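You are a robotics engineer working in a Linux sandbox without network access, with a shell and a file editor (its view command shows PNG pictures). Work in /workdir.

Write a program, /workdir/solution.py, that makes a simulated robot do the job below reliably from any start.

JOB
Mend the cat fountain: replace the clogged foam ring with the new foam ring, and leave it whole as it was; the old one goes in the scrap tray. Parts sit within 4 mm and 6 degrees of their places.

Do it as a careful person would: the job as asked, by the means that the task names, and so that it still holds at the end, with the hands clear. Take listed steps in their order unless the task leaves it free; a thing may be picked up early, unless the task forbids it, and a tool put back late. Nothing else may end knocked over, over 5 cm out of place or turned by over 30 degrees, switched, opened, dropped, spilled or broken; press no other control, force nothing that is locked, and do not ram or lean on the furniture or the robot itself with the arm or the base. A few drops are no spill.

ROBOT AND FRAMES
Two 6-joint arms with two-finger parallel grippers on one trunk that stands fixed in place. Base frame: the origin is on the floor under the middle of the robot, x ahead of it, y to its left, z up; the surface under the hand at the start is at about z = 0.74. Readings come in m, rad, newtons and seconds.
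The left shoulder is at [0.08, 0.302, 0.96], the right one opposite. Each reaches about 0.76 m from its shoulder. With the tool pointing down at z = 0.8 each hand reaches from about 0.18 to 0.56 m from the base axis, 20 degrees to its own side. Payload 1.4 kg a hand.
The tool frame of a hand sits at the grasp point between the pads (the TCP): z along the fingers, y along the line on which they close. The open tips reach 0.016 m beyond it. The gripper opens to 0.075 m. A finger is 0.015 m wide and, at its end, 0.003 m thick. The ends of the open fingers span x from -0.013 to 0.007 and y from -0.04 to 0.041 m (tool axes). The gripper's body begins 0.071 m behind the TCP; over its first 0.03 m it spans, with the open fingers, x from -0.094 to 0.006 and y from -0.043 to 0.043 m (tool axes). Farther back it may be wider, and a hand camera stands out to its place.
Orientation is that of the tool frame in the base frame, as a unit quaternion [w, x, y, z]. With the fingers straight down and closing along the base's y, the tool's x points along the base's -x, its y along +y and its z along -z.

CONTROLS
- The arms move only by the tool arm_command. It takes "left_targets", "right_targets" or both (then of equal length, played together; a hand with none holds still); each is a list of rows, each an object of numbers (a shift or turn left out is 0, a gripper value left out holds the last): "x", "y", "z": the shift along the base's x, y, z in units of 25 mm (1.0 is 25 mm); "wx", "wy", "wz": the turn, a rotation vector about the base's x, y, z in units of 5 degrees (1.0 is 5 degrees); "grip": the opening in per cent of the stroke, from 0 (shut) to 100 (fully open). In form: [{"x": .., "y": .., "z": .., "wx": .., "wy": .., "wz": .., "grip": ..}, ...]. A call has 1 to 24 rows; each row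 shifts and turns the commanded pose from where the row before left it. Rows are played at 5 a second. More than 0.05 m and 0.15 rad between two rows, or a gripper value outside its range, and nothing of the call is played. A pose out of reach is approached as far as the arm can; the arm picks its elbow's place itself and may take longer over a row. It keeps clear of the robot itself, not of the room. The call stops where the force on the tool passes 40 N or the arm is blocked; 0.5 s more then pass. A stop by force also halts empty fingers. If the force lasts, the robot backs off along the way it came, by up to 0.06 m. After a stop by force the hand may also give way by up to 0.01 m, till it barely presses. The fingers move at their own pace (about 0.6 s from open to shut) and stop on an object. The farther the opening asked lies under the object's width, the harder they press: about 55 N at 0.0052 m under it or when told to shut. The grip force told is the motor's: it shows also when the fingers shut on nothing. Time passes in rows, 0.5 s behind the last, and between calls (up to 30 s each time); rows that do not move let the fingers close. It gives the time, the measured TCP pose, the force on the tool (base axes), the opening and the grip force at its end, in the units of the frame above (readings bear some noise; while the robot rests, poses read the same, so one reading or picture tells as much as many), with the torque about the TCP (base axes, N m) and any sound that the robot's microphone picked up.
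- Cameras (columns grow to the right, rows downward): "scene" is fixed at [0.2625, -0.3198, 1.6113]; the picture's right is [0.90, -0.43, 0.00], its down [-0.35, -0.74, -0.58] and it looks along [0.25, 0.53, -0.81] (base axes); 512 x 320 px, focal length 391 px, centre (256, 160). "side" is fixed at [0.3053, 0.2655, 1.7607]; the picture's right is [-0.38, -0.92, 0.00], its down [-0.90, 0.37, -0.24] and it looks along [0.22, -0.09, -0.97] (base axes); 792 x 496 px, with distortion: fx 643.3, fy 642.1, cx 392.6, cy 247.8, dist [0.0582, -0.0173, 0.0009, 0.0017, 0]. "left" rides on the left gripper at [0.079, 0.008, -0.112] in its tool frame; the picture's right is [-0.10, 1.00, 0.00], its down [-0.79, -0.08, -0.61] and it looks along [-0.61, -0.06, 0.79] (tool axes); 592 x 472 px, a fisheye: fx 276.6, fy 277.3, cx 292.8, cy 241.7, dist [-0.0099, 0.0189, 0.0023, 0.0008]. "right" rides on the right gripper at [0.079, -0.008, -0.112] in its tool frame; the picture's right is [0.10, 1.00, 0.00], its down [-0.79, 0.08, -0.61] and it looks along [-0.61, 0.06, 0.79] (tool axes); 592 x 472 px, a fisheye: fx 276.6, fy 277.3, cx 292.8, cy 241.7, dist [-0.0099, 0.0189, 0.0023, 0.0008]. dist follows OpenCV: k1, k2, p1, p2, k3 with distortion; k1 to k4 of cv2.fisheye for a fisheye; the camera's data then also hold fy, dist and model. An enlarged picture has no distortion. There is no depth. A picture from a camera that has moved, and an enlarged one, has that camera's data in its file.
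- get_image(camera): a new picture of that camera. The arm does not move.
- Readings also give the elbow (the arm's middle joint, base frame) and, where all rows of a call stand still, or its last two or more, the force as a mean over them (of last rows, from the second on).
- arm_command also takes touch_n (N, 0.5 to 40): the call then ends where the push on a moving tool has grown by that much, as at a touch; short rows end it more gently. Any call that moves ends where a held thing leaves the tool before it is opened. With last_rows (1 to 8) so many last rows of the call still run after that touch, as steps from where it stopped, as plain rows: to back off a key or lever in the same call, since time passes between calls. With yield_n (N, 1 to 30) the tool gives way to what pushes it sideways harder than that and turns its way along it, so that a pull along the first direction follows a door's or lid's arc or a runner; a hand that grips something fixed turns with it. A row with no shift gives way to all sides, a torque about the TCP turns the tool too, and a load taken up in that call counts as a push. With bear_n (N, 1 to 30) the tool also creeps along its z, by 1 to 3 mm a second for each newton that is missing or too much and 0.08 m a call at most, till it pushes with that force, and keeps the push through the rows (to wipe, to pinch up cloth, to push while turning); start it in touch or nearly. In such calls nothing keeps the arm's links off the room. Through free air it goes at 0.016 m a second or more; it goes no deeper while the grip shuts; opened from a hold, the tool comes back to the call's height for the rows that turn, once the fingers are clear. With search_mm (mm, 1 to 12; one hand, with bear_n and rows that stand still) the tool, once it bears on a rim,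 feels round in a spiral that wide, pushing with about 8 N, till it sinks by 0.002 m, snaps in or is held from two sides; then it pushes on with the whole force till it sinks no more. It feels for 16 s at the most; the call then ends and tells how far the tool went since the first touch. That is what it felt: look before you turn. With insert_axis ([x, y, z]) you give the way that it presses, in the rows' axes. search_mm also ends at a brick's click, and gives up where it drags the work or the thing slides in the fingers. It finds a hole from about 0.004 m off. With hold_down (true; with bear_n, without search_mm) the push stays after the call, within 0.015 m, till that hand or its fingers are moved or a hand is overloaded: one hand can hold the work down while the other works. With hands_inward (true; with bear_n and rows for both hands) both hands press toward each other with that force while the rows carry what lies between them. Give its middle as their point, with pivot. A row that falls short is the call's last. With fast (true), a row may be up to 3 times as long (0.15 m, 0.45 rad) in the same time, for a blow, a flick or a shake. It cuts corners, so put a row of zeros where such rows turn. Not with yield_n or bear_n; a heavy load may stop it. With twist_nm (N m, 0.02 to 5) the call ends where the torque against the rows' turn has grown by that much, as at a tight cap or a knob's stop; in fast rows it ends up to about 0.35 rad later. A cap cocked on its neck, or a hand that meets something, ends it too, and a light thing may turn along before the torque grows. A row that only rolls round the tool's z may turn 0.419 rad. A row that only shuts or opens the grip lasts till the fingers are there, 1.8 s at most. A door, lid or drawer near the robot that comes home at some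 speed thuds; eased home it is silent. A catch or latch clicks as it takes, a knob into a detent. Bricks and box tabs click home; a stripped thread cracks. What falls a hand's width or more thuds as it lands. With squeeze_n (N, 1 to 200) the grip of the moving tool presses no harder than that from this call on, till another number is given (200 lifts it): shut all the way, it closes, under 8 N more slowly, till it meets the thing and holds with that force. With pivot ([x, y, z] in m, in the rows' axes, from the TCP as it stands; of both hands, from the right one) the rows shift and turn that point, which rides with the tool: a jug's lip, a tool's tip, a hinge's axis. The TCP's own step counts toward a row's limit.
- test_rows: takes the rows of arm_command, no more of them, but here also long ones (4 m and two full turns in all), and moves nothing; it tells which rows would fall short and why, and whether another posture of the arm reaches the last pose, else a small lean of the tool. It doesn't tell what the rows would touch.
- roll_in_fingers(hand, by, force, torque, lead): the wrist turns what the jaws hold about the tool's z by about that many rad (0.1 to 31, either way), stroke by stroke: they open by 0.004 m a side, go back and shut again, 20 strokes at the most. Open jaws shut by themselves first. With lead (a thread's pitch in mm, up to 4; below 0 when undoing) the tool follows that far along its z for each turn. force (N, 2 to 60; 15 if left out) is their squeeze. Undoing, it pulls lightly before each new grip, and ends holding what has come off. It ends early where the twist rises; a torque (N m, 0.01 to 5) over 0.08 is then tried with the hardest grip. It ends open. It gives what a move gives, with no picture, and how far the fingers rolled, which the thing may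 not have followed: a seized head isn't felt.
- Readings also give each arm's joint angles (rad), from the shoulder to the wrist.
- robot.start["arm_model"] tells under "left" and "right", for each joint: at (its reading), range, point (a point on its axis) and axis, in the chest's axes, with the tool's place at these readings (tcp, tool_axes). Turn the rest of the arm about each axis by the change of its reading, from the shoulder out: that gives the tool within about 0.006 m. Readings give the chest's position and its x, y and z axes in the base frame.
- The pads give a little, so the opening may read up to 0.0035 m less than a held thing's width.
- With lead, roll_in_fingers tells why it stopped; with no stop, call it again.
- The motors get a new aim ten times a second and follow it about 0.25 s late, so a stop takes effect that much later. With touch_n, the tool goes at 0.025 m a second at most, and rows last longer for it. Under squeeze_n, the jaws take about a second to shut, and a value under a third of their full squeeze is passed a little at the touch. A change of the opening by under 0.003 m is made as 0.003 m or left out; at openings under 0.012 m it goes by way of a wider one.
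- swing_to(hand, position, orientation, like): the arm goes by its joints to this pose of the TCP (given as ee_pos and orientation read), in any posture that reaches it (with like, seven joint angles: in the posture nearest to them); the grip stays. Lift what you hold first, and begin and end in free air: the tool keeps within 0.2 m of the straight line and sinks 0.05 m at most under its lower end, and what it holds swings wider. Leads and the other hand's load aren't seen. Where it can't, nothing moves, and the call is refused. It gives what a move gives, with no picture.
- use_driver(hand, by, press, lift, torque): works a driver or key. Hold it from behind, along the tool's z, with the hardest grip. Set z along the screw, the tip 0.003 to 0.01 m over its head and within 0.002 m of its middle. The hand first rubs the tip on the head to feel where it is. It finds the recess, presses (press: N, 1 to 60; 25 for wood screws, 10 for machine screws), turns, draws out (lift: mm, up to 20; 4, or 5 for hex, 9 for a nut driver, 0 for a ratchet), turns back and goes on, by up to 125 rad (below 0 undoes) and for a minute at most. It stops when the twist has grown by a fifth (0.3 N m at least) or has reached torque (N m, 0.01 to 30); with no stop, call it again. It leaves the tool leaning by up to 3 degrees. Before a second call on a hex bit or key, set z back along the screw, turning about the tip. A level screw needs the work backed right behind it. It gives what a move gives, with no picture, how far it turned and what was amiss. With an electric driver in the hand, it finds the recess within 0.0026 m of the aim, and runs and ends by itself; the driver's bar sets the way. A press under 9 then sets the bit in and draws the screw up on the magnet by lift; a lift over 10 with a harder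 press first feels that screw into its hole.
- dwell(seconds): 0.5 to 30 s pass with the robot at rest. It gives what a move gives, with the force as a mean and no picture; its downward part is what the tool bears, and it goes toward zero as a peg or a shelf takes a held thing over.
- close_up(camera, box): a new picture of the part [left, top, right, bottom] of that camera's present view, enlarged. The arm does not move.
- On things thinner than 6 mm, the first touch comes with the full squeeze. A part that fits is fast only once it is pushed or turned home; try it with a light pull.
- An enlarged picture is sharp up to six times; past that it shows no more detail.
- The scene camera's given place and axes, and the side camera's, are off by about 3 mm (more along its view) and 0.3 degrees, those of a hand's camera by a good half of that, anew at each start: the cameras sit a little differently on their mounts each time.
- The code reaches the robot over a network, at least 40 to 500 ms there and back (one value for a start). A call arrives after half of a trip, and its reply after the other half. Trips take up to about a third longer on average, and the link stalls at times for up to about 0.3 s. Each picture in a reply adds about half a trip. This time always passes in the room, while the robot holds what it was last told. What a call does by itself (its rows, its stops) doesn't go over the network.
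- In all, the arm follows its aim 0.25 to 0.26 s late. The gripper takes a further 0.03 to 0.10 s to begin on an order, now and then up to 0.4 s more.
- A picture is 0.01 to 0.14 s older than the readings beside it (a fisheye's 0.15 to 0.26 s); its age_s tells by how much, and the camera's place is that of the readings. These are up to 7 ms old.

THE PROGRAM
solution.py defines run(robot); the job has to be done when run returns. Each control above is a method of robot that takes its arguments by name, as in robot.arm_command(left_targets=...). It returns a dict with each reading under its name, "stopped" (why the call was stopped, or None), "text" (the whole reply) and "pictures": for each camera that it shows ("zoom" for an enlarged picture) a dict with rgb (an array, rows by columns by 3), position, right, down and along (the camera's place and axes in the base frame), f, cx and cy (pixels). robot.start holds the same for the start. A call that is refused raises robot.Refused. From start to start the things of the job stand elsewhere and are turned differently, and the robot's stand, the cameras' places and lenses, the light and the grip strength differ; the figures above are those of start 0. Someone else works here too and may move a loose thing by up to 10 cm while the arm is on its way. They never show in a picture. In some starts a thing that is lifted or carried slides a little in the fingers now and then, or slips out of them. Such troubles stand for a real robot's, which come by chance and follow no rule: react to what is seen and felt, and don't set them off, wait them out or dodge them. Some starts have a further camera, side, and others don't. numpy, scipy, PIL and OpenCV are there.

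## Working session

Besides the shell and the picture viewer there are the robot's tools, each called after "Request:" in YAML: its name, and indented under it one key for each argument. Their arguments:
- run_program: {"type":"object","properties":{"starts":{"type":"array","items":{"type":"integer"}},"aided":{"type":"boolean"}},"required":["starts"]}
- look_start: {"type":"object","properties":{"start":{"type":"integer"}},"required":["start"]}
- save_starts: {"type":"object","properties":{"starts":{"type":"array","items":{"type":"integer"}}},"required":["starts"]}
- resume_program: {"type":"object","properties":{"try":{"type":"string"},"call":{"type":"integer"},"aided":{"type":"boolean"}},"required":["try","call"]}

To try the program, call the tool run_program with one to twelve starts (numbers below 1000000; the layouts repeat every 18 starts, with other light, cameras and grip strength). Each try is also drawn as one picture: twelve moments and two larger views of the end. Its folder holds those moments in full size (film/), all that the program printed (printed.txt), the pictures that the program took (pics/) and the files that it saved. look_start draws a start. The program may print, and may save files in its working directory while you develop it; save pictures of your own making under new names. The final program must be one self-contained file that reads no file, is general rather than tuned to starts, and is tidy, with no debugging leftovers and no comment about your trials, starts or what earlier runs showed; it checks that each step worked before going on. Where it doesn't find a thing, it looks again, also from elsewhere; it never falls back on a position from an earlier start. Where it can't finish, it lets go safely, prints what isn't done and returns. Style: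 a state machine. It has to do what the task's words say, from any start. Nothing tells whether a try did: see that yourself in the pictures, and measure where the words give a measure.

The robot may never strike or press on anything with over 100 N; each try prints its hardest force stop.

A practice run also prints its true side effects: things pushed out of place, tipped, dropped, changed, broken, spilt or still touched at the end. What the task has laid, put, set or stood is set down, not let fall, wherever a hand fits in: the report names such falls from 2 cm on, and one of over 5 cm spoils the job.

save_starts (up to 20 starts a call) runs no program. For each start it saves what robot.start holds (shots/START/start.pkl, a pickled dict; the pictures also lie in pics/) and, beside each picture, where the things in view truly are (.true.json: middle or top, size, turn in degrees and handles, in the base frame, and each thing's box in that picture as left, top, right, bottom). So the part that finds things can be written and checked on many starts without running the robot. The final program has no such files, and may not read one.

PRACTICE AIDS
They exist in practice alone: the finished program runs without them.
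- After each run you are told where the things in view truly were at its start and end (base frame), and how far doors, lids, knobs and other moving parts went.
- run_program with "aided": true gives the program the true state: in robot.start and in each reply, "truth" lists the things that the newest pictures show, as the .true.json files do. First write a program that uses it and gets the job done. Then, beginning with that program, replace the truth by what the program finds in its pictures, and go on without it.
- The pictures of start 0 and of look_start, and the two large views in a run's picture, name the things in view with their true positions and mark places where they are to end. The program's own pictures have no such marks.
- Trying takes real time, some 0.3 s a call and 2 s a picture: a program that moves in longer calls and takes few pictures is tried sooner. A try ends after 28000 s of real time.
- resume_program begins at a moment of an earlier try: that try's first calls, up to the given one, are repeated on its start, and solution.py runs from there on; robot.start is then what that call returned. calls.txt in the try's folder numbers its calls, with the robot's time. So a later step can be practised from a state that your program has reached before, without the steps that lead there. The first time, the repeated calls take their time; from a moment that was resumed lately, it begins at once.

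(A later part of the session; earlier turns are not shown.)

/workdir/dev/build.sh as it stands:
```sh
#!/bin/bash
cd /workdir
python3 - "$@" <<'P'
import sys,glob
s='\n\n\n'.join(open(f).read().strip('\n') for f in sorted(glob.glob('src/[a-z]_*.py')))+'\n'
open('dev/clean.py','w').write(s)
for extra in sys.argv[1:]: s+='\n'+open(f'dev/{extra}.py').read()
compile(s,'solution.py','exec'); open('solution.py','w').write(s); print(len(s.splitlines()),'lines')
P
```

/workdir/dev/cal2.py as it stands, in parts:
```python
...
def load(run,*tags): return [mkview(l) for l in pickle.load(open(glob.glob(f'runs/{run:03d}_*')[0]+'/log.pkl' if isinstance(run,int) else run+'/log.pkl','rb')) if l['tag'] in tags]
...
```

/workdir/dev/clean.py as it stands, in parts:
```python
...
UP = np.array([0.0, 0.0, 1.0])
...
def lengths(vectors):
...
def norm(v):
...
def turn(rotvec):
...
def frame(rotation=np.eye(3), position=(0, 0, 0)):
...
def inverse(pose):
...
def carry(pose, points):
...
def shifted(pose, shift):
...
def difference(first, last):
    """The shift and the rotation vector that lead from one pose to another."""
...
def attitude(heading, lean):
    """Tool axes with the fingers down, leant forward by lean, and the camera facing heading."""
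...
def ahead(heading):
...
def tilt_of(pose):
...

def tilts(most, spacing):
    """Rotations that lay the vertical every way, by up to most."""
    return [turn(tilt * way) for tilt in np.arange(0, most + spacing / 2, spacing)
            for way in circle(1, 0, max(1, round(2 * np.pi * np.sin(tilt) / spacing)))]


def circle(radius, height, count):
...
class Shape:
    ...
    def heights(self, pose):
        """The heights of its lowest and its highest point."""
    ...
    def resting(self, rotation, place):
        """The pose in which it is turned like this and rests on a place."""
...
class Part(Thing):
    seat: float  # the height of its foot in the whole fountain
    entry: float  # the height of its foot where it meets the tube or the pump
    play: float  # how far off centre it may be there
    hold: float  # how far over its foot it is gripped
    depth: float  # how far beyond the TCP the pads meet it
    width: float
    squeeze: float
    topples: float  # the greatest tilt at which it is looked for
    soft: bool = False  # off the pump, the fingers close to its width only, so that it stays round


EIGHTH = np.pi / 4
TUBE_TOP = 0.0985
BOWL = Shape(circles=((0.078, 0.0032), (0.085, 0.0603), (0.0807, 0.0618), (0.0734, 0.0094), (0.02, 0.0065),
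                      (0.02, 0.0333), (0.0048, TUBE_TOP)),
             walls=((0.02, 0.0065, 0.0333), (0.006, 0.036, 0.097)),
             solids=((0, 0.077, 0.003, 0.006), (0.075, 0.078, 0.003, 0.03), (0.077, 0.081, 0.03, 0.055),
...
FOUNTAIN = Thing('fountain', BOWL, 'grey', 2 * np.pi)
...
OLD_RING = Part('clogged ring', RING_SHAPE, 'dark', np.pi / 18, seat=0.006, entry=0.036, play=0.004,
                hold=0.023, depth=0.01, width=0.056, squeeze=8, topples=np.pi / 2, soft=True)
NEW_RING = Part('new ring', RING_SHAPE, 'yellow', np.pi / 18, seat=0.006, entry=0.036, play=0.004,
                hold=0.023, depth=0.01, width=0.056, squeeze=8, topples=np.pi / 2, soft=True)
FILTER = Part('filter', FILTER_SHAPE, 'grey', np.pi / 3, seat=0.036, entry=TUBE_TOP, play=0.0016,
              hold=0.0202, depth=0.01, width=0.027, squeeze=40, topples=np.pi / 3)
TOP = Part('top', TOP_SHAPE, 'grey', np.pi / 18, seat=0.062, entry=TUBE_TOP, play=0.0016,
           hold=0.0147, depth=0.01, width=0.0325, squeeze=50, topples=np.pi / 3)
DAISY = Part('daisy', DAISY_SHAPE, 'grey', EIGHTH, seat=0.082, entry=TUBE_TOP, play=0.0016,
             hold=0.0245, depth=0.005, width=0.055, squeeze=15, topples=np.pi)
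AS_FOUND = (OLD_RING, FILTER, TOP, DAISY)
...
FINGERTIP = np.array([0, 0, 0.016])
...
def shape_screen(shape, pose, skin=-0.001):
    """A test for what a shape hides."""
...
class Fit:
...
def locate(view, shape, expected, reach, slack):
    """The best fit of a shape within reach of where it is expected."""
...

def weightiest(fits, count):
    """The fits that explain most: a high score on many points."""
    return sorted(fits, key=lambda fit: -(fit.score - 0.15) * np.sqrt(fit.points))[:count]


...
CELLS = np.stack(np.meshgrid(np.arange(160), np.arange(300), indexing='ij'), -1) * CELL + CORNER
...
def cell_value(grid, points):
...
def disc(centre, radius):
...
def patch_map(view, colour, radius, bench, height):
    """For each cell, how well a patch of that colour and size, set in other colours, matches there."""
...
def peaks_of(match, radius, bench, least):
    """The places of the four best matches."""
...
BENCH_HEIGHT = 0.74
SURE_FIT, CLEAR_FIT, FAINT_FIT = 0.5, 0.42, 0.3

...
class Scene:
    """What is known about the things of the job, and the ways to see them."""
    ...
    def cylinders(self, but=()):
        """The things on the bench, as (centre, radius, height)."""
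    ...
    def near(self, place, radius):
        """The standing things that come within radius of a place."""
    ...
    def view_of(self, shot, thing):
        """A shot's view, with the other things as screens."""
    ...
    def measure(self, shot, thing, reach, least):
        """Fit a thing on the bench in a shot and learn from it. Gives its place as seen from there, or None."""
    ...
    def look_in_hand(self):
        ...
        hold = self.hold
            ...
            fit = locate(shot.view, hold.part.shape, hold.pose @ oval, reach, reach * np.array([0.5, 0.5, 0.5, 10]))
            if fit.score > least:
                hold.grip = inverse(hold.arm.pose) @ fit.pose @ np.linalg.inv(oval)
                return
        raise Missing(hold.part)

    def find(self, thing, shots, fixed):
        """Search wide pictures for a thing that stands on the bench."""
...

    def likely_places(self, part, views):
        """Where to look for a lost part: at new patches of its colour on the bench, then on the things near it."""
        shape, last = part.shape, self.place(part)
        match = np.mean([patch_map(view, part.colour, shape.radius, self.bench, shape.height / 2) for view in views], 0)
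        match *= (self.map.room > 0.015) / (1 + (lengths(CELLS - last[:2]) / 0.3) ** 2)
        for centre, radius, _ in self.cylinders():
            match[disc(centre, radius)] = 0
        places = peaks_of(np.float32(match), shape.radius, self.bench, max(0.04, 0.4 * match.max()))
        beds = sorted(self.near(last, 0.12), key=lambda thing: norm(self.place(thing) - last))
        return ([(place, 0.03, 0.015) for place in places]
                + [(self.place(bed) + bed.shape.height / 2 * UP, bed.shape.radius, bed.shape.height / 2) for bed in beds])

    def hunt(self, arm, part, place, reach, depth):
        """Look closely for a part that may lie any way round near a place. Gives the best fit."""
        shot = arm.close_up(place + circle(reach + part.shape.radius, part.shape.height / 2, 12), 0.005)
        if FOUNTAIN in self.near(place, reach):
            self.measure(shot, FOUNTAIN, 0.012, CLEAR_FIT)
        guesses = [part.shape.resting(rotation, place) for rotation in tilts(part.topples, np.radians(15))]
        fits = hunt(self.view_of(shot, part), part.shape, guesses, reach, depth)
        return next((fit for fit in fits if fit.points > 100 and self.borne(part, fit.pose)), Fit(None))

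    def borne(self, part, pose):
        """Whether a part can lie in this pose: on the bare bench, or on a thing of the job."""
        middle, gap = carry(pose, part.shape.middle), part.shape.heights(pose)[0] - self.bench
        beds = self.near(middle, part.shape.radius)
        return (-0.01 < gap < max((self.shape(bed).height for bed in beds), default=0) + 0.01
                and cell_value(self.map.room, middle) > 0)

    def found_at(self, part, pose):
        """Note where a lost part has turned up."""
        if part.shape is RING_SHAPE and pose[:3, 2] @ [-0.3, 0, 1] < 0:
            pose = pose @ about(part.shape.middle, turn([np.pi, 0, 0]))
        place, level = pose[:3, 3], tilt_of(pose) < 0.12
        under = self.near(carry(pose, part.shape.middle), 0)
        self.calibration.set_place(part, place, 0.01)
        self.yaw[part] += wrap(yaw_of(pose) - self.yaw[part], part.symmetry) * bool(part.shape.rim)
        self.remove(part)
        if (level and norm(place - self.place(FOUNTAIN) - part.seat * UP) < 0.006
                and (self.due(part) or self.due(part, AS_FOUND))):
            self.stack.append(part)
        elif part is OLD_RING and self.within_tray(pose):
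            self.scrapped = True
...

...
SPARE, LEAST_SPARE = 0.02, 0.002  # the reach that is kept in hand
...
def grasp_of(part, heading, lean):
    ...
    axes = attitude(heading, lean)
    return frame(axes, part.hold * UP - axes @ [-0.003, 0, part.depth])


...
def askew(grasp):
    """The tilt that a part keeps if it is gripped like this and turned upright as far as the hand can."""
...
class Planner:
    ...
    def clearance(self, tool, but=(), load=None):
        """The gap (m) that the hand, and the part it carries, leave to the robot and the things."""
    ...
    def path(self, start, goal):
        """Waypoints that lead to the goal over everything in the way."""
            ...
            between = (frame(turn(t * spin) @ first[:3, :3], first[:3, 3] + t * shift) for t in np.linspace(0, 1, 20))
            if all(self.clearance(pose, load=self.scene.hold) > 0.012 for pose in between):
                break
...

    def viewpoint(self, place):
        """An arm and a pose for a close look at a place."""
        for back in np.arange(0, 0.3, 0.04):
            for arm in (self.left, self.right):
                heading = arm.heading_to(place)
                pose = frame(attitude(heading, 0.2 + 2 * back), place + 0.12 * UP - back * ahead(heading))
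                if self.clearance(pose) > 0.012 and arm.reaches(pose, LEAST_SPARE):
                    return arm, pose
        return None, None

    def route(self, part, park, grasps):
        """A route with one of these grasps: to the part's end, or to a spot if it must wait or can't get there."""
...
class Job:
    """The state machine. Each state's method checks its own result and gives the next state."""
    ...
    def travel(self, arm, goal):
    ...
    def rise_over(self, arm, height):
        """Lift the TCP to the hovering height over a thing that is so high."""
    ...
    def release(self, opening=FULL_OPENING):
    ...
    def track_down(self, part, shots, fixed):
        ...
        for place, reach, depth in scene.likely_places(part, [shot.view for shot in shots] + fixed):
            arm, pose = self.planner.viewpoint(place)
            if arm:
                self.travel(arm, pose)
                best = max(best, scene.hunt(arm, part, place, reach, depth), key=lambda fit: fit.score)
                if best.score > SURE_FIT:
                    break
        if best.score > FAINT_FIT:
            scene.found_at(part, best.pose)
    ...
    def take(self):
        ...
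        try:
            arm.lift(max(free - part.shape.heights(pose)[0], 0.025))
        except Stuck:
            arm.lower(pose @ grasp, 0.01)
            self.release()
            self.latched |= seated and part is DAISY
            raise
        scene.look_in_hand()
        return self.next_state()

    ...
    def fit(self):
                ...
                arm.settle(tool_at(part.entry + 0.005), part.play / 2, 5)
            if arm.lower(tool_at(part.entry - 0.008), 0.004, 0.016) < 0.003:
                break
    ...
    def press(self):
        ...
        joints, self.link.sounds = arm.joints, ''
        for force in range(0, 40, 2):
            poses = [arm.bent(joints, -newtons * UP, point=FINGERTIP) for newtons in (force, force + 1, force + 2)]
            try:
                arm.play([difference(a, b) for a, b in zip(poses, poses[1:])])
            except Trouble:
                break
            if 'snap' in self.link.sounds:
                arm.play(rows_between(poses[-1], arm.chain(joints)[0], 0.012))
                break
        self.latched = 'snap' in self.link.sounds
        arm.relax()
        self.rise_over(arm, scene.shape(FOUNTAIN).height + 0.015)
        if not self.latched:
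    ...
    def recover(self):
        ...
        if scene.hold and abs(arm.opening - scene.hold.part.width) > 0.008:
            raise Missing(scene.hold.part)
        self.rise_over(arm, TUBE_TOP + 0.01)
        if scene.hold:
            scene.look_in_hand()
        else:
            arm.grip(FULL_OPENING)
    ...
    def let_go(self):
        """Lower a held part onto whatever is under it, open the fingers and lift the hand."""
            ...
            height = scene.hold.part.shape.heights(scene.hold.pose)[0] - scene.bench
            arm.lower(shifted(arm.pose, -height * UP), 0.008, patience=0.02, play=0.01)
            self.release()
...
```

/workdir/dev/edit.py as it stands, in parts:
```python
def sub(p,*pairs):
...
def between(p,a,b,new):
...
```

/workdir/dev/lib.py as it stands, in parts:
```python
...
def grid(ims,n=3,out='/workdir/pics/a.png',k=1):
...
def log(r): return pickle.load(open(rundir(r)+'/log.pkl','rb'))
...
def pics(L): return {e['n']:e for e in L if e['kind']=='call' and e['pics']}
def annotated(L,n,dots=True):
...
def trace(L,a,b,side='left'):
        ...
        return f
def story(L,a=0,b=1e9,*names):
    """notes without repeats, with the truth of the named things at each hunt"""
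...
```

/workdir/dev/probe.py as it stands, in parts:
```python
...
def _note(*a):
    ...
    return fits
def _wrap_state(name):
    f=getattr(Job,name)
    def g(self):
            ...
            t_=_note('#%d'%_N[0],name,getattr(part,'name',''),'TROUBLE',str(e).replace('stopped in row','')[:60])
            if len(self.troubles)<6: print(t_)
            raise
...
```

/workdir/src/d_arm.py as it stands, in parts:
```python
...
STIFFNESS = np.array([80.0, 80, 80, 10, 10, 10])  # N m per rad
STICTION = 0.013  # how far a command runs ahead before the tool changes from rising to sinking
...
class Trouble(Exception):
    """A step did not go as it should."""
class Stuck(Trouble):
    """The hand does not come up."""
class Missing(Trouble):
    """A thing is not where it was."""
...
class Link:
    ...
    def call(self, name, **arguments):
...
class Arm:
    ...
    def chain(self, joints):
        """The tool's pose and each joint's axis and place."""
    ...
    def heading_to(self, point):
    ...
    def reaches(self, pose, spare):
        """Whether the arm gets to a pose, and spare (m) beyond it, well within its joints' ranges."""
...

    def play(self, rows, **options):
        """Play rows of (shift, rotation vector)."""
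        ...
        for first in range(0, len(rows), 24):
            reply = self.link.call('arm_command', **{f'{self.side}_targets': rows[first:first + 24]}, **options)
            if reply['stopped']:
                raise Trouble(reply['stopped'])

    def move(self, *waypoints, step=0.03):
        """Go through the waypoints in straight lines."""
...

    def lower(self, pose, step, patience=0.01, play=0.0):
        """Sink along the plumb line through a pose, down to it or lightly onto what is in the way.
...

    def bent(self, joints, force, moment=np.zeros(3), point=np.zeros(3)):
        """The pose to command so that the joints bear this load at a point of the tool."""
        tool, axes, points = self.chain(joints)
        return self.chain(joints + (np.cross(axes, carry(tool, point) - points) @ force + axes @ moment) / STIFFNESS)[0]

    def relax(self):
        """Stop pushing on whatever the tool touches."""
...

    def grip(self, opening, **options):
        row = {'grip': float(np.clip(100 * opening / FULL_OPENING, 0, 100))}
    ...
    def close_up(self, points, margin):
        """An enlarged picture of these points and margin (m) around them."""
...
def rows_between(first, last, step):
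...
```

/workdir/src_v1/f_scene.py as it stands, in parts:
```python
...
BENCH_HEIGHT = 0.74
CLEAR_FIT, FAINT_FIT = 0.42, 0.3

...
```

```bash
cd /workdir; cat > /tmp/q.py <<'E'
exec(open('/workdir/dev/lib.py').read())
L=log('25:16'); trace(L,51,70); print(); trace(L,331,361)
grid([annotated(L,n) for n in (53,69,87,251,95,174)],3,k=.75)
E
python3 /tmp/q.py 2>&1 | cut -c1-150
```

```text
51   fit r0.026 0.45 321 [521.3 281.8 116.6] tilt [ 0.4 -0.2] moved [ 1.6 -1.4  1.4]
51 take daisy #35-51 t82 cpu1.9 left l20 [0.36  0.325]
51 STATE park daisy
52 cmd [-161.1   42.2  -80.4] at [357.7 324.3  73.5] F [-0.4, 0.7, 1.5] o 0.0524 13.7 
53   fit r0.026 0.45 491 [363.6 325.1  48.7] tilt [-1.7 -0.4] moved [-0.3  0.5 -0.2]
54 cmd [ -2.9   0.1 -10.9] at [354.  324.2  61.3] F [-0.7, -0.2, 1.2] o 0.0524 13.6 
55 cmd [ 0. -0. -7.] at [355.7 324.4  54.9] F [0.6, 0.8, 0.4] o 0.0524 14.0 
56 cmd [ 0.  0. -7.] at [356.  325.1  47.6] F [0.5, -1.0, 1.7] o 0.0524 14.0 
57 cmd [ 0. -0. -7.] at [355.4 325.2  40.3] F [1.9, -0.3, 0.2] o 0.0524 13.6 
58 cmd [-0.  0. -7.] at [356.4 325.3  34.5] F [-0.8, -0.4, 1.8] o 0.0524 14.2 
59 cmd [ 0.  0. -7.] at [355.1 325.3  26.3] F [-2.0, -1.0, 1.8] o 0.0524 14.0 
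60 cmd [-0.  0. -7.] at [356.3 325.4  22.7] F [-1.3, -1.6, 7.2] o 0.0524 14.0 
61 cmd [ 0.   0.  -5.6] at [356.3 325.5  22.6] F [-6.5, -1.9, 14.7] o 0.0524 14.3 
62 cmd [ 0.   0.  -5.5] at [368.4 326.5  17.9] F [-1.6, -0.3, 7.6] o 0.0524 13.9 
63 cmd [-13.8  -2.   -2.2] at [369.5 326.4  17.4] F [2.1, -0.2, 6.6] o 0.0521 11.6 
64 cmd [0 0 0] at [366.7 322.3  16. ] F [-0.5, -0.2, 7.7] o 0.0748 0.1 grip 100 
65 cmd [-0.  -0.  20.1] at [343.2 321.   20.7] F [2.5, -0.1, -2.8] o 0.075 0.1 
66 cmd [23.7  1.4 18.6] at [360.7 323.2  39.7] F [0.3, -0.5, -1.2] o 0.075 0.0 
67 cmd [ 6.1 -0.8 19.8] at [368.9 324.   60.6] F [-1.5, -0.6, -1.3] o 0.075 0.0 
68 cmd [-2.2 -1.6  6.8] at [366.  322.5  65.3] F [0.5, -0.7, -2.4] o 0.075 0.0 
69   fit r0.026 0.15 309 [374.4 325.7   6.1] tilt [-1.2 -0.1] moved [1.3 3.1 8. ]
70   fit r0.026 0.21 187 [384.1 328.7  -5.2] tilt [-0.6 -0.3] moved [11.   6.1 -3.3]
70   fit r0.026 0.21 187 [384.1 328.7  -5.2] tilt [-0.6 -0.3] moved [11.   6.1 -3.3]
70 #70 park daisy TROUBLE the daisy is not found
70 park daisy #51-70 t102 cpu1.6 
70 STATE recover top

331   fit r0.086 0.68 619 [350.9 605.9   4.7] tilt [ 0.2 -0.8] moved [-0.6  0.5  3.8]
331 park top #316-331 t519 cpu0.7 
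331 STATE take filter
332 cmd [0 0 0] at [348.3 601.2  64. ] F [0.2, -0.7, -0.7] o 0.0745 0.0 grip 100 
333 cmd [ 161.4 -310.1   76.6] at [514.1 284.4 147.3] F [-3.6, 0.0, -0.5] o 0.0745 0.1 
334   fit r0.085 0.75 705 [519.5 278.3   1.3] tilt [-0. -0.] moved [-0.3 -0.1  0.2]
335 cmd [ -0.6  -3.4 -56. ] at [515.  281.9  95.8] F [0.3, 0.5, 0.6] o 0.0745 0.0 
336 cmd [-1.1 -1.  -4.9] at [514.9 281.7  91.6] F [0.3, 0.7, 1.6] o 0.0745 0.0 
337   fit r0.085 0.74 657 [519.2 278.1   1. ] tilt [ 0. -0.] moved [-0.5 -0.2 -0.1]
338 cmd [ -1.5  -0.9 -10. ] at [513.2 280.7  81.1] F [-0.4, 0.5, 1.2] o 0.0745 0.0 
339 cmd [  0.3  -0.  -10.1] at [514.9 280.3  72.3] F [-0.7, 0.7, 1.1] o 0.0745 0.1 
340 cmd [-1.4  0.4 -6.6] at [513.8 279.8  64.6] F [0.0, 0.0, 1.2] o 0.0745 0.0 
341 cmd [0 0 0] at [513.4 280.1  62.7] F [-0.6, -0.2, 1.0] o 0.0252 40.1 grip 0 
342 cmd [ 0. -0. 10.] at [512.6 280.5  63.7] F [0.2, 0.7, -2.0] o 0.0252 40.5 
343 cmd [ 0.8 -0.4  9.9] at [512.7 280.4  68.3] F [1.3, 0.1, -2.3] o 0.0252 40.5 
344 cmd [ 0.8 -0.3  9.8] at [512.7 280.1  80.1] F [-1.2, 0.1, -1.7] o 0.026 0.1 
345 cmd [ 0.7 -0.  10. ] at [509.8 279.9  80.5] F [-0.3, 1.4, -3.9] o 0.0118 41.2 
346 cmd [3.7 0.2 9.7] at [503.6 280.4  82. ] F [0.1, 0.7, -6.6] o 0.0118 41.7 
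347 cmd [ 9.9 -0.3  9.3] at [502.6 281.   82.7] F [-4.8, -0.3, -8.3] o 0.0118 41.9 
348 cmd [10.9 -0.9  9.2] at [512.7 280.4  90. ] F [-2.7, 0.0, -9.5] o 0.0118 41.8 
349 cmd [ 0.8 -0.3  9.9] at [511.5 279.2  97.1] F [-0.7, 0.4, -10.5] o 0.0118 41.4 
350 cmd [  2.1   1.5 -10.1] at [516.7 280.4  97.5] F [5.5, -0.7, -8.6] o 0.0118 41.7 
351 cmd [-3.2  0.3 -9.7] at [514.3 280.2  93.2] F [2.4, 0.3, -7.4] o 0.0118 42.1 
352 cmd [-0.9  0.5 -9.7] at [511.9 280.1  84.8] F [-1.7, -0.5, -6.6] o 0.0118 42.2 
353 cmd [  1.6   0.6 -10.1] at [515.1 280.5  81.1] F [-1.7, -0.7, -3.3] o 0.0118 41.6 
354 cmd [-1.6  0.3 -9.9] at [515.1 280.   80.7] F [1.4, 0.1, 3.6] o 0.0118 41.9 
355 cmd [ 3.1 -0.9 15.9] at [515.3 280.2  81.1] F [-4.9, -1.1, -5.5] o 0.0118 41.7 
356 cmd [0 0 0] at [533.9 279.7  94.2] F [-0.1, -0.2, -1.0] o 0.075 0.2 grip 100 
356 #356 take filter TROUBLE something holds the hand down
356 take filter #331-356 t550 cpu0.8 left l20 [0.45 0.45]
356 STATE recover clogged ring
357 cmd [ 0.1  0.  20. ] at [535.9 278.3 114.2] F [-0.1, 0.2, -3.6] o 0.075 0.0 
358 cmd [-2.   1.3 20.1] at [534.3 279.8 133.7] F [-2.1, -0.2, -1.2] o 0.075 0.0 
359 cmd [-0.3 -0.1 18. ] at [534.8 280.3 152.1] F [0.6, -0.7, -0.3] o 0.075 0.0 
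360 cmd [0 0 0] at [534.8 279.9 152.2] F [0.2, -0.4, -1.8] o 0.075 0.1 grip 100 
360 recover clogged ring #356-360 t554 cpu0.0 
360 STATE search clogged ring
```

View /workdir/pics/a.png

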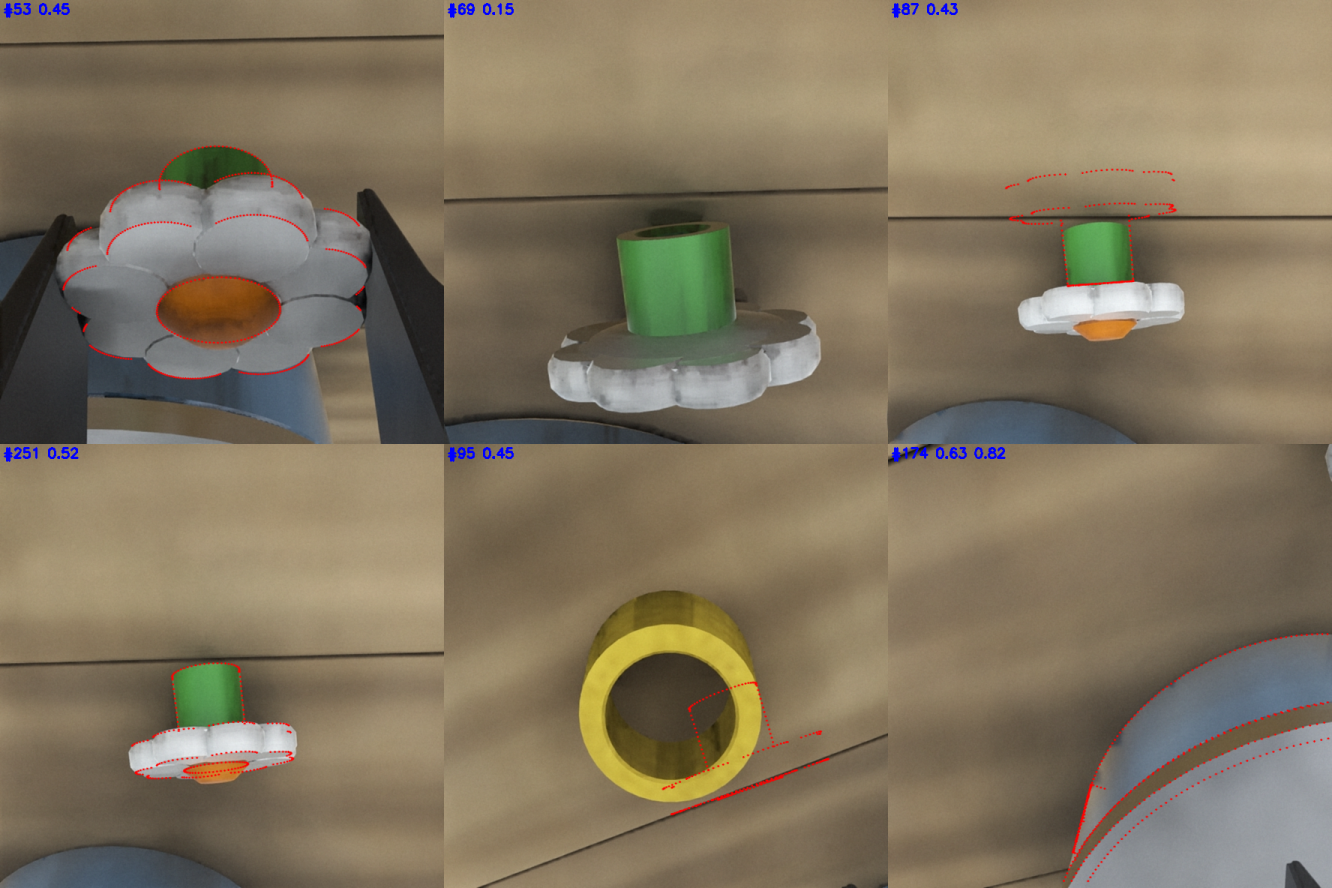

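```bash
cd /workdir; cat > /tmp/q.py <<'E'
exec(open('/workdir/dev/lib.py').read())
L=log('25:16'); trace(L,157,175)
for e in L:
    if e['kind']=='call' and 156<=e['n']<=174 and e['pics']: print(e['n'],[t['centre'] for t in e['r'].get('truth') or [] if 'bowl' in t['name']],end=' ')
print()
# push while sinking freely
P=[]
for d in sorted(glob.glob('/workdir/runs/02[25]_start*/log.pkl')):
    L=pickle.load(open(d,'rb')); C=[e for e in L if e['kind']=='call' and e['name']=='arm_command']
    for a,b in zip(C,C[1:]):
        for side in ('left','right'):
            rows=b['args'].get(side+'_targets',[])
            if len(rows)==1 and rows[0].get('z',0)<-.1 and (b['pose'][side]-a['pose'][side])[2,3]<.025*rows[0]['z']*.9:
                P.append((b['r'][side+'_ft_force'][2],norm(b['pose'][side][:2,3]-[.06,.3 if side=='left' else -.3]),d[15:26],b['n']))
P.sort(reverse=True); print(len(P),[(p[0],round(p[1],2),*p[2:]) for p in P[:14]],np.quantile([p[0] for p in P],[.5,.9,.99]))
L=log('25:17'); trace(L,420,437)
E
python3 /tmp/q.py 2>&1 | cut -c1-700
```

```text
157 cmd [ 0.1 -0.  14. ] at [316.1 219.7 146.2] F [0.1, 0.0, -1.8] o 0.075 0.1 
158 cmd [0 0 0] at [316.2 219.6 146.2] F [-0.2, -0.2, -1.7] o 0.075 0.1 grip 100 
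158 recover daisy #156-158 t260 cpu0.0 
158 STATE search top
161 cmd [ 25.8 -34.  114.2] at [342.2 185.4 264.8] F [-4.1, 2.1, -3.6] o 0.075 0.0 
165 cmd [ 18.6 148.2  -4.8] at [358.7 336.8 258.6] F [0.1, -1.1, 0.3] o 0.075 0.0 
169 cmd [  25.6   -6.4 -140.3] at [389.8 332.1 124.5] F [-0.5, 0.4, 1.0] o 0.075 0.1 
170   fit r0.026 0.42 230 [385.  325.2  16.4] tilt [-51.7  -3.5] moved [ 0.  -4.8 16.7]
170   hunt #170 0.42 n230 at [0.372 0.324 0.75 ] tilt 115 [0.4, 0.3, 0.28]
171 cmd [164.5  27.7  -3.7] at [558.5 358.6 123.2] F [-0.9, 0.1, 1.3] o 0.075 0.1 
172   fit r0.086 0.63 239 [521.7 283.   -2.8] tilt [-0.2  0.3] moved [ 1.5  2.2 -2.5]
172   fit r0.026 0.21 23 [558.1 341.1   9. ] tilt [ 8.2 54.7] moved [  3.1 -18.9   9.3]
172   hunt #172 0.21 n23 at [0.56  0.354 0.753] tilt 75 [0.0, 0.0, 0.0]
173 cmd [-107.9 -124.4   -4.2] at [448.6 232.6 113.3] F [4.6, 0.2, 0.7] o 0.075 0.0 
174   fit r0.086 0.63 282 [518.6 278.3   0.1] tilt [ 0.1 -0. ] moved [-1.7 -3.7  0.4]
174   fit r0.026 0.82 99 [464.2 215.   38.6] tilt [29.4 48.7] moved [ 14.2 -15.   38.9]
174   hunt #174 0.82 n99 at [0.471 0.227 0.78 ] tilt 83 [0.83, 0.52, 0.48]
174 search top #158-174 t282 cpu9.5 
174 STATE take daisy
174 #174 take daisy TROUBLE no way was found to move the daisy
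174 take daisy #174-174 t282 cpu0.0 left l20 [0.36  0.325]
174 STATE recover daisy
175 cmd [ 0.1 -0.  20. ] at [442.7 233.2 124.3] F [-0.4, 0.3, -1.1] o 0.075 0.1 
156 [[0.506, 0.28, 0.789]] 159 [[0.506, 0.28, 0.789]] 160 [[0.506, 0.28, 0.789]] 162 [[0.506, 0.28, 0.789]] 163 [[0.506, 0.28, 0.789]] 164 [[0.506, 0.28, 0.789]] 166 [[0.506, 0.28, 0.789]] 167 [[0.506, 0.28, 0.789]] 168 [[0.506, 0.28, 0.789]] 170 [[0.506, 0.28, 0.789]] 172 [[0.506, 0.28, 0.789]] 174 [[0.505, 0.277, 0.789]] 
823 [(6.2, 0.47, '22_start15/', 348), (3.6, 0.41, '22_start8/l', 27), (3.4, 0.5, '25_start10/', 280), (3.4, 0.47, '25_start10/', 27), (3.3, 0.33, '22_start14/', 64), (3.2, 0.37, '22_start12/', 27), (3.1, 0.44, '22_start8/l', 367), (3.0, 0.41, '22_start15/', 233), (3.0, 0.4, '22_start3/l', 245), (3.0, 0.39, '22_start12/', 145), (2.9, 0.48, '22_start11/', 27), (2.9, 0.41, '25_start3/l', 291), (2.8, 0.47, '22_start15/', 145), (2.8, 0.42, '25_start16/', 553)] [0.9 1.9 3. ]
420 cmd [ 0.8 -0.3 -3.7] at [565.7 149.4 129.4] F [1.7, -0.7, 0.4] o 0.0272 0.1 
421 cmd [-1.1  0.1 -3.5] at [565.2 149.2 128.4] F [3.4, -0.3, 1.8] o 0.0272 0.1 
422 cmd [-0.6  0.3 -2.8] at [565.3 149.6 127.5] F [-4.6, 1.4, 1.0] o 0.0272 0.1 
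423 cmd [-0.8  0.  -2.8] at [565.5 149.1 127.7] F [-4.1, 1.0, 1.5] o 0.0272 0.0 
424 cmd [ 3.1 -1.2 11.6] at [565.1 148.9 128.4] F [-3.9, 0.0, -0.8] o 0.0272 0.0 
425 cmd [-4.   1.4 -7.9] at [564.9 149.5 128. ] F [-0.4, -0.3, 1.9] o 0.0272 0.0 
426 cmd [-4.1  1.5 -7.8] at [564.7 149.  127.8] F [-4.0, 0.9, 3.3] o 0.0272 0.1 
427 cmd [-4.2  1.5 -7.7] at [564.1 150.  127.4] F [0.9, -0.2, 7.2] o 0.0272 0.0 
428 cmd [-4.3  1.5 -7.6] at [563.9 149.8 127.1] F [-1.8, 0.7, 6.0] o 0.0272 0.0 
429 cmd [-4.5  1.6 -7.4] at [564.  150.3 126.7] F [-0.7, -0.5, 9.3] o 0.0272 0.1 
430 cmd [-4.6  1.6 -7.3] at [564.3 151.5 126.5] F [-0.6, -0.3, 10.5] o 0.0272 0.2 
431 cmd [-4.7  1.6 -7.2] at [563.4 150.4 126.2] F [-0.6, -0.5, 14.1] o 0.0272 0.2 
432 cmd [-4.8  1.7 -7. ] at [563.3 151.3 125.9] F [0.8, -0.4, 15.8] o 0.0272 0.1 
433 cmd [-4.9  1.7 -6.9] at [562.6 151.  125.1] F [-4.8, 1.2, 16.9] o 0.0272 0.0 
434 cmd [-5.   1.7 -6.7] at [564.5 150.9 126.9] F [4.1, -2.5, 2.2] o 0.0272 0.2 stopped in row 2 (left hand): the force on the tool passed its limit at 40 N (the readings are from after the stop); the commanded pose is now the measured one
434   #434 stopped in row 2 (left hand): the force on the tool passed its limit at 40 N (the readings are from after the stop); the commanded pose is now the measured one heard: snap
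435 cmd [ 30.5 -17.6  20.3] at [589.5 138.2 138.3] F [0.2, -0.1, -0.1] o 0.0272 0.1 
436 cmd [ 0.  0. 20.] at [591.  137.1 154.6] F [0.1, -0.3, -1.4] o 0.0272 0.1 
437 cmd [-1.6  1.  11.3] at [590.3 138.1 166.4] F [6.7, -2.1, -0.2] o 0.0272 0.1 
437 press  #410-437 t425 cpu1.0 
437 STATE check 
```

```bash
cd /workdir; cat > /tmp/ed.py <<'E'
import sys; sys.path.insert(0,'/workdir/dev')
from edit import *
between('src/d_arm.py','    def lower(self','    def bent(','''    def lower(self, pose, step, firmness=1.0, play=0.0):
        """Sink along the plumb line through a pose, down to it or lightly onto what is in the way.

        The tool counts as held up once it pushes, or once its command has run well ahead of it.
        It may stray from the line by play (m). Gives the height that is left.
        """
        left, lead, slack = self.pose[2, 3] - pose[2, 3], np.zeros((2, 3)), STICTION
        while left > 0.0007:
            aim = shifted(pose, (left - np.clip(left - 0.012, 0.003, step)) * UP)
            shift, spin = difference(self.pose, aim)
            if max(norm(shift[:2]), norm(spin) * 0.07) < play:
                aim = shifted(self.pose, shift[2] * UP)
            self.move(aim)
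            left, behind = self.pose[2, 3] - pose[2, 3], np.array(difference(self.pose, aim))
            lead, slack = (lead + behind, slack) if behind[0, 2] < 0.4 * shift[2] else (0 * lead, 0)
            if -lead[0, 2] > 0.01 * firmness + slack or lead.any() and self.push > 4.5 * firmness:
                self.play([-lead / 2] * 2)
                break
        return left

    def lift(self, height, step=0.01):
        """Rise along the plumb line, unless something holds the tool down."""
        start, risen, lead = self.pose, 0, np.zeros((2, 3))
        while risen < height - 0.003:
            if lead[0, 2] > STICTION + 0.03 or -self.push > 12:
                self.play([-lead / 3] * 3)
                raise Stuck('something holds the hand down')
            aim = shifted(start, min(risen + step, height + 0.002) * UP)
            self.move(aim)
            risen, lead = self.pose[2, 3] - start[2, 3], lead + difference(self.pose, aim)

''')
between('src/d_arm.py','    def relax(self','    def grip(','')
sub('src/d_arm.py',
('''    def bent(self, joints, force, moment=np.zeros(3), point=np.zeros(3)):
        """The pose to command so that the joints bear this load at a point of the tool."""
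        tool, axes, points = self.chain(joints)
        return self.chain(joints + (np.cross(axes, carry(tool, point) - points) @ force + axes @ moment) / STIFFNESS)[0]
''','''    def bent(self, joints, force):
        """The pose to command so that the fingertips press with this force."""
        tool, axes, points = self.chain(joints)
        return self.chain(joints + np.cross(axes, carry(tool, FINGERTIP) - points) @ force / STIFFNESS)[0]
'''),
('''            reply = self.link.call('arm_command', **{f'{self.side}_targets': rows[first:first + 24]}, **options)
            if reply['stopped']:
                raise Trouble(reply['stopped'])
''','''            opening = self.opening
            reply = self.link.call('arm_command', **{f'{self.side}_targets': rows[first:first + 24]})
            if reply['stopped']:
                raise Trouble(reply['stopped'])
            if opening - self.opening > 0.006:
                raise Trouble('the fingers have lost their hold')
'''),
('def play(self, rows, **options):','def play(self, rows):'),
)
sub('src/a_geom.py',('''def tilts(most, spacing):
    """Rotations that lay the vertical every way, by up to most."""
    return [turn(tilt * way) for tilt in np.arange(0, most + spacing / 2, spacing)
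''','''def tilts(angles, spacing):
    """Rotations that lay the vertical every way, by each of these angles."""
    return [turn(tilt * way) for tilt in angles
'''))
sub('src/b_parts.py',
('''    topples: float  # the greatest tilt at which it is looked for
''','''    rests: tuple = (0,)  # the tilts at which it can lie on the bare bench
'''),
('''                hold=0.023, depth=0.01, width=0.056, squeeze=8, topples=np.pi / 2, soft=True)
NEW''','''                hold=0.023, depth=0.01, width=0.0548, squeeze=8, rests=(0, np.pi / 2), soft=True)
NEW'''),
('width=0.056, squeeze=8, topples=np.pi / 2, soft=True)','width=0.0548, squeeze=8, rests=(0, np.pi / 2), soft=True)'),
('squeeze=40, topples=np.pi / 3)','squeeze=40)'),('squeeze=50, topples=np.pi / 3)','squeeze=50)'),
('topples=np.pi)','rests=(0, 0.94, 2.95, np.pi))'))
between('src/f_scene.py','    def likely_places','    def found_at','''    def likely_places(self, part, views):
        """Where to look for a lost part, as (place, reach, depth): at new patches of its colour and on things."""
        shape, last, match = part.shape, self.place(part), 0
        for view in map(copy, views):
            view.screens = view.screens + [shape_screen(self.shape(thing), self.pose(thing), -0.006)
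                                           for thing in self.standing]
            match += patch_map(view, part.colour, shape.radius, self.bench, shape.height / 2) / len(views)
        match *= (self.map.room > 0.015) / (1 + (lengths(CELLS - last[:2]) / 0.3) ** 2)
        for centre, radius, _ in self.cylinders():
            match[disc(centre, radius)] = 0
        places = [(place, 0.03, 0.015)
                  for place in peaks_of(np.float32(match), shape.radius, self.bench, max(0.04, 0.4 * match.max()))]
        for bed in sorted(self.near(last, 0.12), key=lambda thing: norm(self.place(thing) - last)):
            found = self.place(bed) + bed.shape.middle, bed.shape.radius, bed.shape.height / 2
            places.insert(0 if bed in self.near(last, 0) else len(places), found)
        return places

    def view_for(self, arm, part, place, reach):
        """A close view of a place where a lost part may lie."""
        shot = arm.close_up(place + circle(reach + part.shape.radius, part.shape.height / 2, 12), 0.005)
        if FOUNTAIN in self.near(place, reach):
            self.measure(shot, FOUNTAIN, 0.012, CLEAR_FIT)
        return self.view_of(shot, part)

    def hunt(self, view, part, place, reach, depth):
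        """Credible fits of a part that may lie any way round near a place."""
        spacing = np.radians(15)
        propped = np.arange(spacing, max(*part.rests, 1.1), spacing) if self.near(place, part.shape.radius) else ()
        guesses = [part.shape.resting(rotation, place) for rotation in tilts((*part.rests, *propped), spacing)]
        return [fit for fit in hunt(view, part.shape, guesses, reach, depth)
                if fit.score > FAINT_FIT and fit.points > 60 and self.borne(part, fit.pose)]

    def borne(self, part, pose):
        """Whether a part can lie in this pose: on the bare bench, or on or against a thing of the job."""
        middle, gap = carry(pose, part.shape.middle), part.shape.heights(pose)[0] - self.bench
        beds = self.near(middle, part.shape.radius)
        steady = beds or min(abs(tilt_of(pose) - tilt) for tilt in part.rests) < 0.22
        return (steady and -0.012 < gap < max((self.shape(bed).height for bed in beds), default=0) + 0.012
                and cell_value(self.map.room, middle) > 0)

''')
sub('src/f_scene.py',
('''            if fit.score > least:
                hold.grip = inverse(hold.arm.pose) @ fit.pose @ np.linalg.inv(oval)
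                return
''','''            grip = inverse(hold.arm.pose) @ fit.pose @ np.linalg.inv(oval)
            if fit.score > least and norm(carry(grip, hold.part.hold * UP) - hold.part.pads) < 0.015:
                hold.grip = grip
                return
'''))
sub('src/b_parts.py',('''so that it stays round

''','''so that it stays round

    @property
    def pads(self):
        """Where the pads meet it, in the tool frame."""
        return np.array([-0.003, 0, self.depth])

'''))
sub('src/c_view.py',('''def weightiest(''','''def confirmed(views, shape, pose):
    """The fit of a shape near a pose, scored in all the views together."""
    fits = [locate(view, shape, pose, 0.008, np.array([0.006, 0.006, 0.005, 0.08])) for view in views]
    points = sum(fit.points for fit in fits)
    return Fit(weightiest(fits, 1)[0].pose, sum(fit.score * fit.points for fit in fits) / max(points, 250), points)


def weightiest('''))
sub('src/g_plan.py',
('axes @ [-0.003, 0, part.depth])','axes @ part.pads)'),
('load=self.scene.hold) > 0.012 for','load=self.scene.hold) > 0.025 for'),
('''    def viewpoint(self, place):
        """An arm and a pose for a close look at a place."""
        for back in np.arange(0, 0.3, 0.04):
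            for arm in (self.left, self.right):
                heading = arm.heading_to(place)
                pose = frame(attitude(heading, 0.2 + 2 * back), place + 0.12 * UP - back * ahead(heading))
                if self.clearance(pose) > 0.012 and arm.reaches(pose, LEAST_SPARE):
                    return arm, pose
        return None, None
''','''    def viewpoints(self, place, swing):
        """Up to two arms and poses for a close look at a place: from in front, and from aside."""
        for swings, nearest in (((0,), 0), ((swing, -swing, swing / 2, -swing / 2), 0.04)):
            choices = ((arm, arm.heading_to(place) + each, back) for back in np.arange(nearest, 0.3, 0.04)
                       for arm in (self.left, self.right) for each in swings)
            for arm, heading, back in choices:
                pose = frame(attitude(heading, 0.2 + 2 * back), place + 0.13 * UP - back * ahead(heading))
                if self.clearance(pose) > 0.02 and arm.reaches(pose, LEAST_SPARE):
                    yield arm, pose
                    break
'''))
sub('src/h_job.py',
('''            arm, pose = self.planner.viewpoint(place)
            if arm:
                self.travel(arm, pose)
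                best = max(best, scene.hunt(arm, part, place, reach, depth), key=lambda fit: fit.score)
                if best.score > SURE_FIT:
                    break
''','''            views, fits = [], []
            for arm, pose in self.planner.viewpoints(place, 0.9 * (-1) ** len(self.troubles)):
                self.travel(arm, pose)
                views.append(scene.view_for(arm, part, place, reach))
                fits += scene.hunt(views[-1], part, place, reach, depth)[:4]
                if not fits and depth < 0.02:
                    break
            best = max([best] + [confirmed(views, part.shape, fit.pose) for fit in fits], key=lambda fit: fit.score)
            if best.score > CLEAR_FIT:
                break
'''),
('''        try:
            arm.lift(max(free - part.shape.heights(pose)[0], 0.025))
        except Stuck:
            arm.lower(pose @ grasp, 0.01)
            self.release()
            self.latched |= seated and part is DAISY
            raise
''','''        arm.lift(max(free - part.shape.heights(pose)[0], 0.025))
'''),
('0.004, 0.016) < 0.003','0.004, firmness=1.6) < 0.003'),
('0.008, patience=0.02, play=0.01)','0.008, play=0.01)'),
('''        for force in range(0, 40, 2):
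            poses = [arm.bent(joints, -newtons * UP, point=FINGERTIP) for newtons in (force, force + 1, force + 2)]
            try:
                arm.play([difference(a, b) for a, b in zip(poses, poses[1:])])
            except Trouble:
                break
            if 'snap' in self.link.sounds:
                arm.play(rows_between(poses[-1], arm.chain(joints)[0], 0.012))
                break
        self.latched = 'snap' in self.link.sounds
        arm.relax()
''','''        with suppress(Trouble):  # a stop ends the push by itself
            for force in range(0, 40, 2):
                poses = [arm.bent(joints, -newtons * UP) for newtons in (force, force + 1, force + 2)]
                arm.play([difference(a, b) for a, b in zip(poses, poses[1:])])
                if 'snap' in self.link.sounds:
                    break
            arm.play(rows_between(poses[-1], arm.chain(joints)[0], 0.012))
        self.latched = 'snap' in self.link.sounds
'''),
('''            raise Missing(scene.hold.part)
        self.rise_over(arm, TUBE_TOP + 0.01)
''','''            raise Missing(scene.hold.part)
        if isinstance(trouble, Stuck):
            self.let_go()
        self.rise_over(arm, TUBE_TOP + 0.01)
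'''),
)
sub('src/f_scene.py',('SURE_FIT, CLEAR_FIT, FAINT_FIT = 0.5, 0.42, 0.3','CLEAR_FIT, FAINT_FIT = 0.42, 0.3'))
s=open('dev/probe.py').read()
if '_confirmed' not in s:
    s=s.replace('def _wrap_state','''_found=Scene.found_at
def _found_at(self,part,pose):
    _found(self,part,pose); _note('  FOUND #%d'%_N[0],part.name,carry(pose,part.shape.middle).round(3),'tilt %.0f'%np.degrees(tilt_of(pose)),'lying' if part in self.lying else 'stack' if part in self.stack else '', 'conf',[round(x,2) for x in sorted(_C)[::-1][:5]]); _C.clear()
Scene.found_at=_found_at
_confirmed=confirmed; _C=[]
def confirmed(views,shape,pose):
    global locate
    keep=locate; locate=_locate
    try: fit=_confirmed(views,shape,pose)
    finally: locate=keep
    _C.append(fit.score); return fit
def _wrap_state''')
    open('dev/probe.py','w').write(s)
E
python3 /tmp/ed.py && dev/build.sh probe; sed -n 1,95p src/c_view.py; python3 -m pyflakes dev/clean.py 2>&1 | head
```

```text
1980 lines
# ---------------------------------------------------------------- pictures and edge fitting

class View:
    """A picture, its lens and the camera's pose in the base frame."""

    def __init__(self, picture):
        self.lens = {k: v for k, v in picture.items() if k != 'rgb'}
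        self.rgb = np.ascontiguousarray(picture['rgb'])
        u, _, vt = np.linalg.svd(np.array([picture[k] for k in ('right', 'down', 'along')], float).T)
        self.pose = frame(u @ vt, picture['position'])
        self.height, self.width = self.rgb.shape[:2]
        self.lab = cv2.GaussianBlur(cv2.cvtColor(self.rgb.astype(np.float32) / 255, cv2.COLOR_RGB2Lab), (0, 0), 1.0)
        self.gx = cv2.Sobel(self.lab, cv2.CV_32F, 1, 0, scale=1 / 8)
        self.gy = cv2.Sobel(self.lab, cv2.CV_32F, 0, 1, scale=1 / 8)
        self.screens, self.edge_maps = [], []

    @property
    def eye(self):
        return self.pose[:3, 3]

    def reduced(self, scale):
        """The same view in a smaller picture."""
        lens = {k: v * scale if k in ('f', 'fy', 'cx', 'cy') else v for k, v in self.lens.items()}
        view = View(dict(lens, rgb=cv2.resize(self.rgb, None, fx=scale, fy=scale, interpolation=cv2.INTER_AREA)))
        view.pose, view.screens = self.pose, self.screens
        return view

    def project(self, points):
        return project(self.lens, self.pose, points)

    def inside(self, pixels, margin=4):
        return np.all((pixels > margin) & (pixels < np.array([self.width, self.height]) - 1 - margin), axis=-1)

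    def sees(self, points):
        """Which points lie in the picture, with no known thing in front of them."""
        seen = self.inside(self.project(points))
        for screen in self.screens:
            seen &= ~screen(points, self.eye)
        return seen

    def edge_strength(self, pixels, normals, offsets):
        """The colour step along each normal, at each offset from each pixel."""
        tangents = np.c_[normals[:, 1], -normals[:, 0]]
        across = along = 0
        for k in (-2, 0, 2):
            at = pixels[:, None] + offsets[None, :, None] * normals[:, None] + k * tangents[:, None]
            gx, gy = sample(self.gx, at), sample(self.gy, at)
            across = across + gx * normals[:, 0, None, None] + gy * normals[:, 1, None, None]
            along = along + gx * tangents[:, 0, None, None] + gy * tangents[:, 1, None, None]
        return np.maximum(lengths(across) - lengths(along), 0) / 3

    def nearest_edges(self, pixels, normals, width):
        """For each pixel the offset to the likeliest edge within width, and its clarity (0 to 1)."""
        offsets = np.arange(-width - 1, width + 1.01, 0.5)
        s = self.edge_strength(pixels, normals, offsets)
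        middle = s[:, 1:-1]
        clarity = ((middle > s[:, :-2]) & (middle >= s[:, 2:])) * middle / (middle + 1.0)
        j = (clarity * np.exp(-0.5 * (offsets[1:-1] / (0.7 * width)) ** 2)).argmax(1)
        i = np.arange(len(j))
        bend = np.minimum(s[i, j] - 2 * s[i, j + 1] + s[i, j + 2], -1e-6)
        return offsets[j + 1] + np.clip(0.25 * (s[i, j] - s[i, j + 2]) / bend, -0.25, 0.25), clarity[i, j]

    def oriented_edges(self):
        """Half-size maps of edge clarity, one for each of twelve directions; copies of the view share them."""
        if not self.edge_maps:
            steps = [lengths(self.gx * np.cos(a) + self.gy * np.sin(a))
                     for a in np.arange(12, dtype=np.float32) * np.float32(np.pi / 12)]
            for across, along in zip(steps, steps[6:] + steps[:6]):
                step = np.maximum(across - 1.5 * along, 0)
                self.edge_maps.append(cv2.dilate(step / (step + 1), np.ones((3, 3)))[::2, ::2])
        return self.edge_maps


def project(lens, pose, points):
    """Pixel indices (column, row) of base-frame points."""
    p = (np.atleast_2d(points) - pose[:3, 3]) @ pose[:3, :3]
    if lens.get('model') == 'fisheye':
        r = np.hypot(p[:, 0], p[:, 1])
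        theta = np.arctan2(r, p[:, 2])
        gain = theta * np.polyval(np.r_[np.asarray(lens['dist'])[::-1], 1], theta ** 2) / np.maximum(r, 1e-12)
        x, y = p[:, 0] * gain, p[:, 1] * gain
    else:
        depth = np.maximum(p[:, 2], 1e-4)
        x, y = p[:, 0] / depth, p[:, 1] / depth
        if 'dist' in lens:
            k1, k2, p1, p2, k3 = lens['dist']
            r2 = np.minimum(x * x + y * y, 1.5)
            gain = 1 + r2 * (k1 + r2 * (k2 + r2 * k3))
            x, y = x * gain + 2 * p1 * x * y + p2 * (r2 + 2 * x * x), y * gain + p1 * (r2 + 2 * y * y) + 2 * p2 * x * y
    return np.c_[lens['cx'] - 0.5 + lens['f'] * x, lens['cy'] - 0.5 + lens.get('fy', lens['f']) * y]


def sample(image, pixels):
    pixels = np.clip(pixels, -9, 9999).astype(np.float32)
    return cv2.remap(image, pixels[..., 0], pixels[..., 1], cv2.INTER_LINEAR, borderMode=cv2.BORDER_CONSTANT)
python3.13: No module named pyflakes
```

```bash
cd /workdir; cat > dev/drop.py <<'E'
# ---- fault injection (development only): lets go of the held part on its way
MISHAPS=30
DROPS={'daisy':1,'top':1,'filter':1,'clogged ring':1,'new ring':1}
_rng=np.random.default_rng(int(time.time()*1e3)%2**31); _travel=Job.travel
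def _dropping(self,arm,goal):
    hold=self.scene.hold
    if hold and DROPS.get(hold.part.name,0)>0 and not self.scene.missing and abs(askew(self.route.grasp))<.01 and (_rng.random()<.5 or self.route.base):
        DROPS[hold.part.name]-=1; self.busy=arm
        poses=[arm.read_pose,*map(arm.to_read,self.planner.path(arm.pose,goal))]
        rows=[r for a,b in zip(poses,poses[1:]) for r in rows_between(a,b,.03)]
        k=int(_rng.integers(1,min(len(rows),22)+1)); P=poses[0]
        for s,w in rows[:k]: P=shifted(P,s)
        rows=[dict(zip(('x','y','z','wx','wy','wz'),map(float,np.r_[s/.025,np.degrees(w)/5]))) for s,w in (rows+[(np.zeros(3),np.zeros(3))])[:k+2]]
        rows[k-1]['grip']=float(min(100,(arm.opening+.012)/.075*100))
        self.link.call('arm_command',**{arm.side+'_targets':rows}); arm.grip(0)
        _note('DROP #%d'%_N[0],hold.part.name,(P[:3,3]-self.scene.place(FOUNTAIN)).round(3))
        raise Trouble('injected drop')
    _travel(self,arm,goal)
Job.travel=_dropping
E
sed -i 's/if len(self.troubles)<6: print(t_)/if len(self.troubles)<8 and "inject" not in t_ and name!="recover": print(t_)/' dev/probe.py
python3 - <<'E'
s=open('/workdir/dev/lib.py').read()
s=s[:s.index('def story(')]+'''def story(L,a=0,b=1e9,*names,hunts=False):
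    """notes without repeats, with the truth of the part at each find"""
    P=pics(L); last=''; key={'daisy':'daisy','top':'fountain top','filter':'filter','clogged':'clogged','new':'new foam'}
    for e in L:
        if e['kind']!='note' or not a<=e['n']<=b: continue
        t=e['text']; extra=''
        if t.startswith(('STATE','recover','search','fit ','park ','loosen','scrap ','press ')) or 'inject' in t or ('hunt' in t and not hunts) or t==last or ' recover ' in t and 'not found' in t: continue
        last=t
        if 'FOUND' in t or 'hunt' in t:
            k=[key[t.split()[2]]] if 'FOUND' in t else names
            extra=[(x['centre'],x['tilt']) for x in P[e['n']]['r'].get('truth') or [] if any(n in x['name'] for n in k) and 'centre' in x]
        print(t[:130],extra)
'''
open('/workdir/dev/lib.py','w').write(s)
E
dev/build.sh probe drop
```

```text
2000 lines
```

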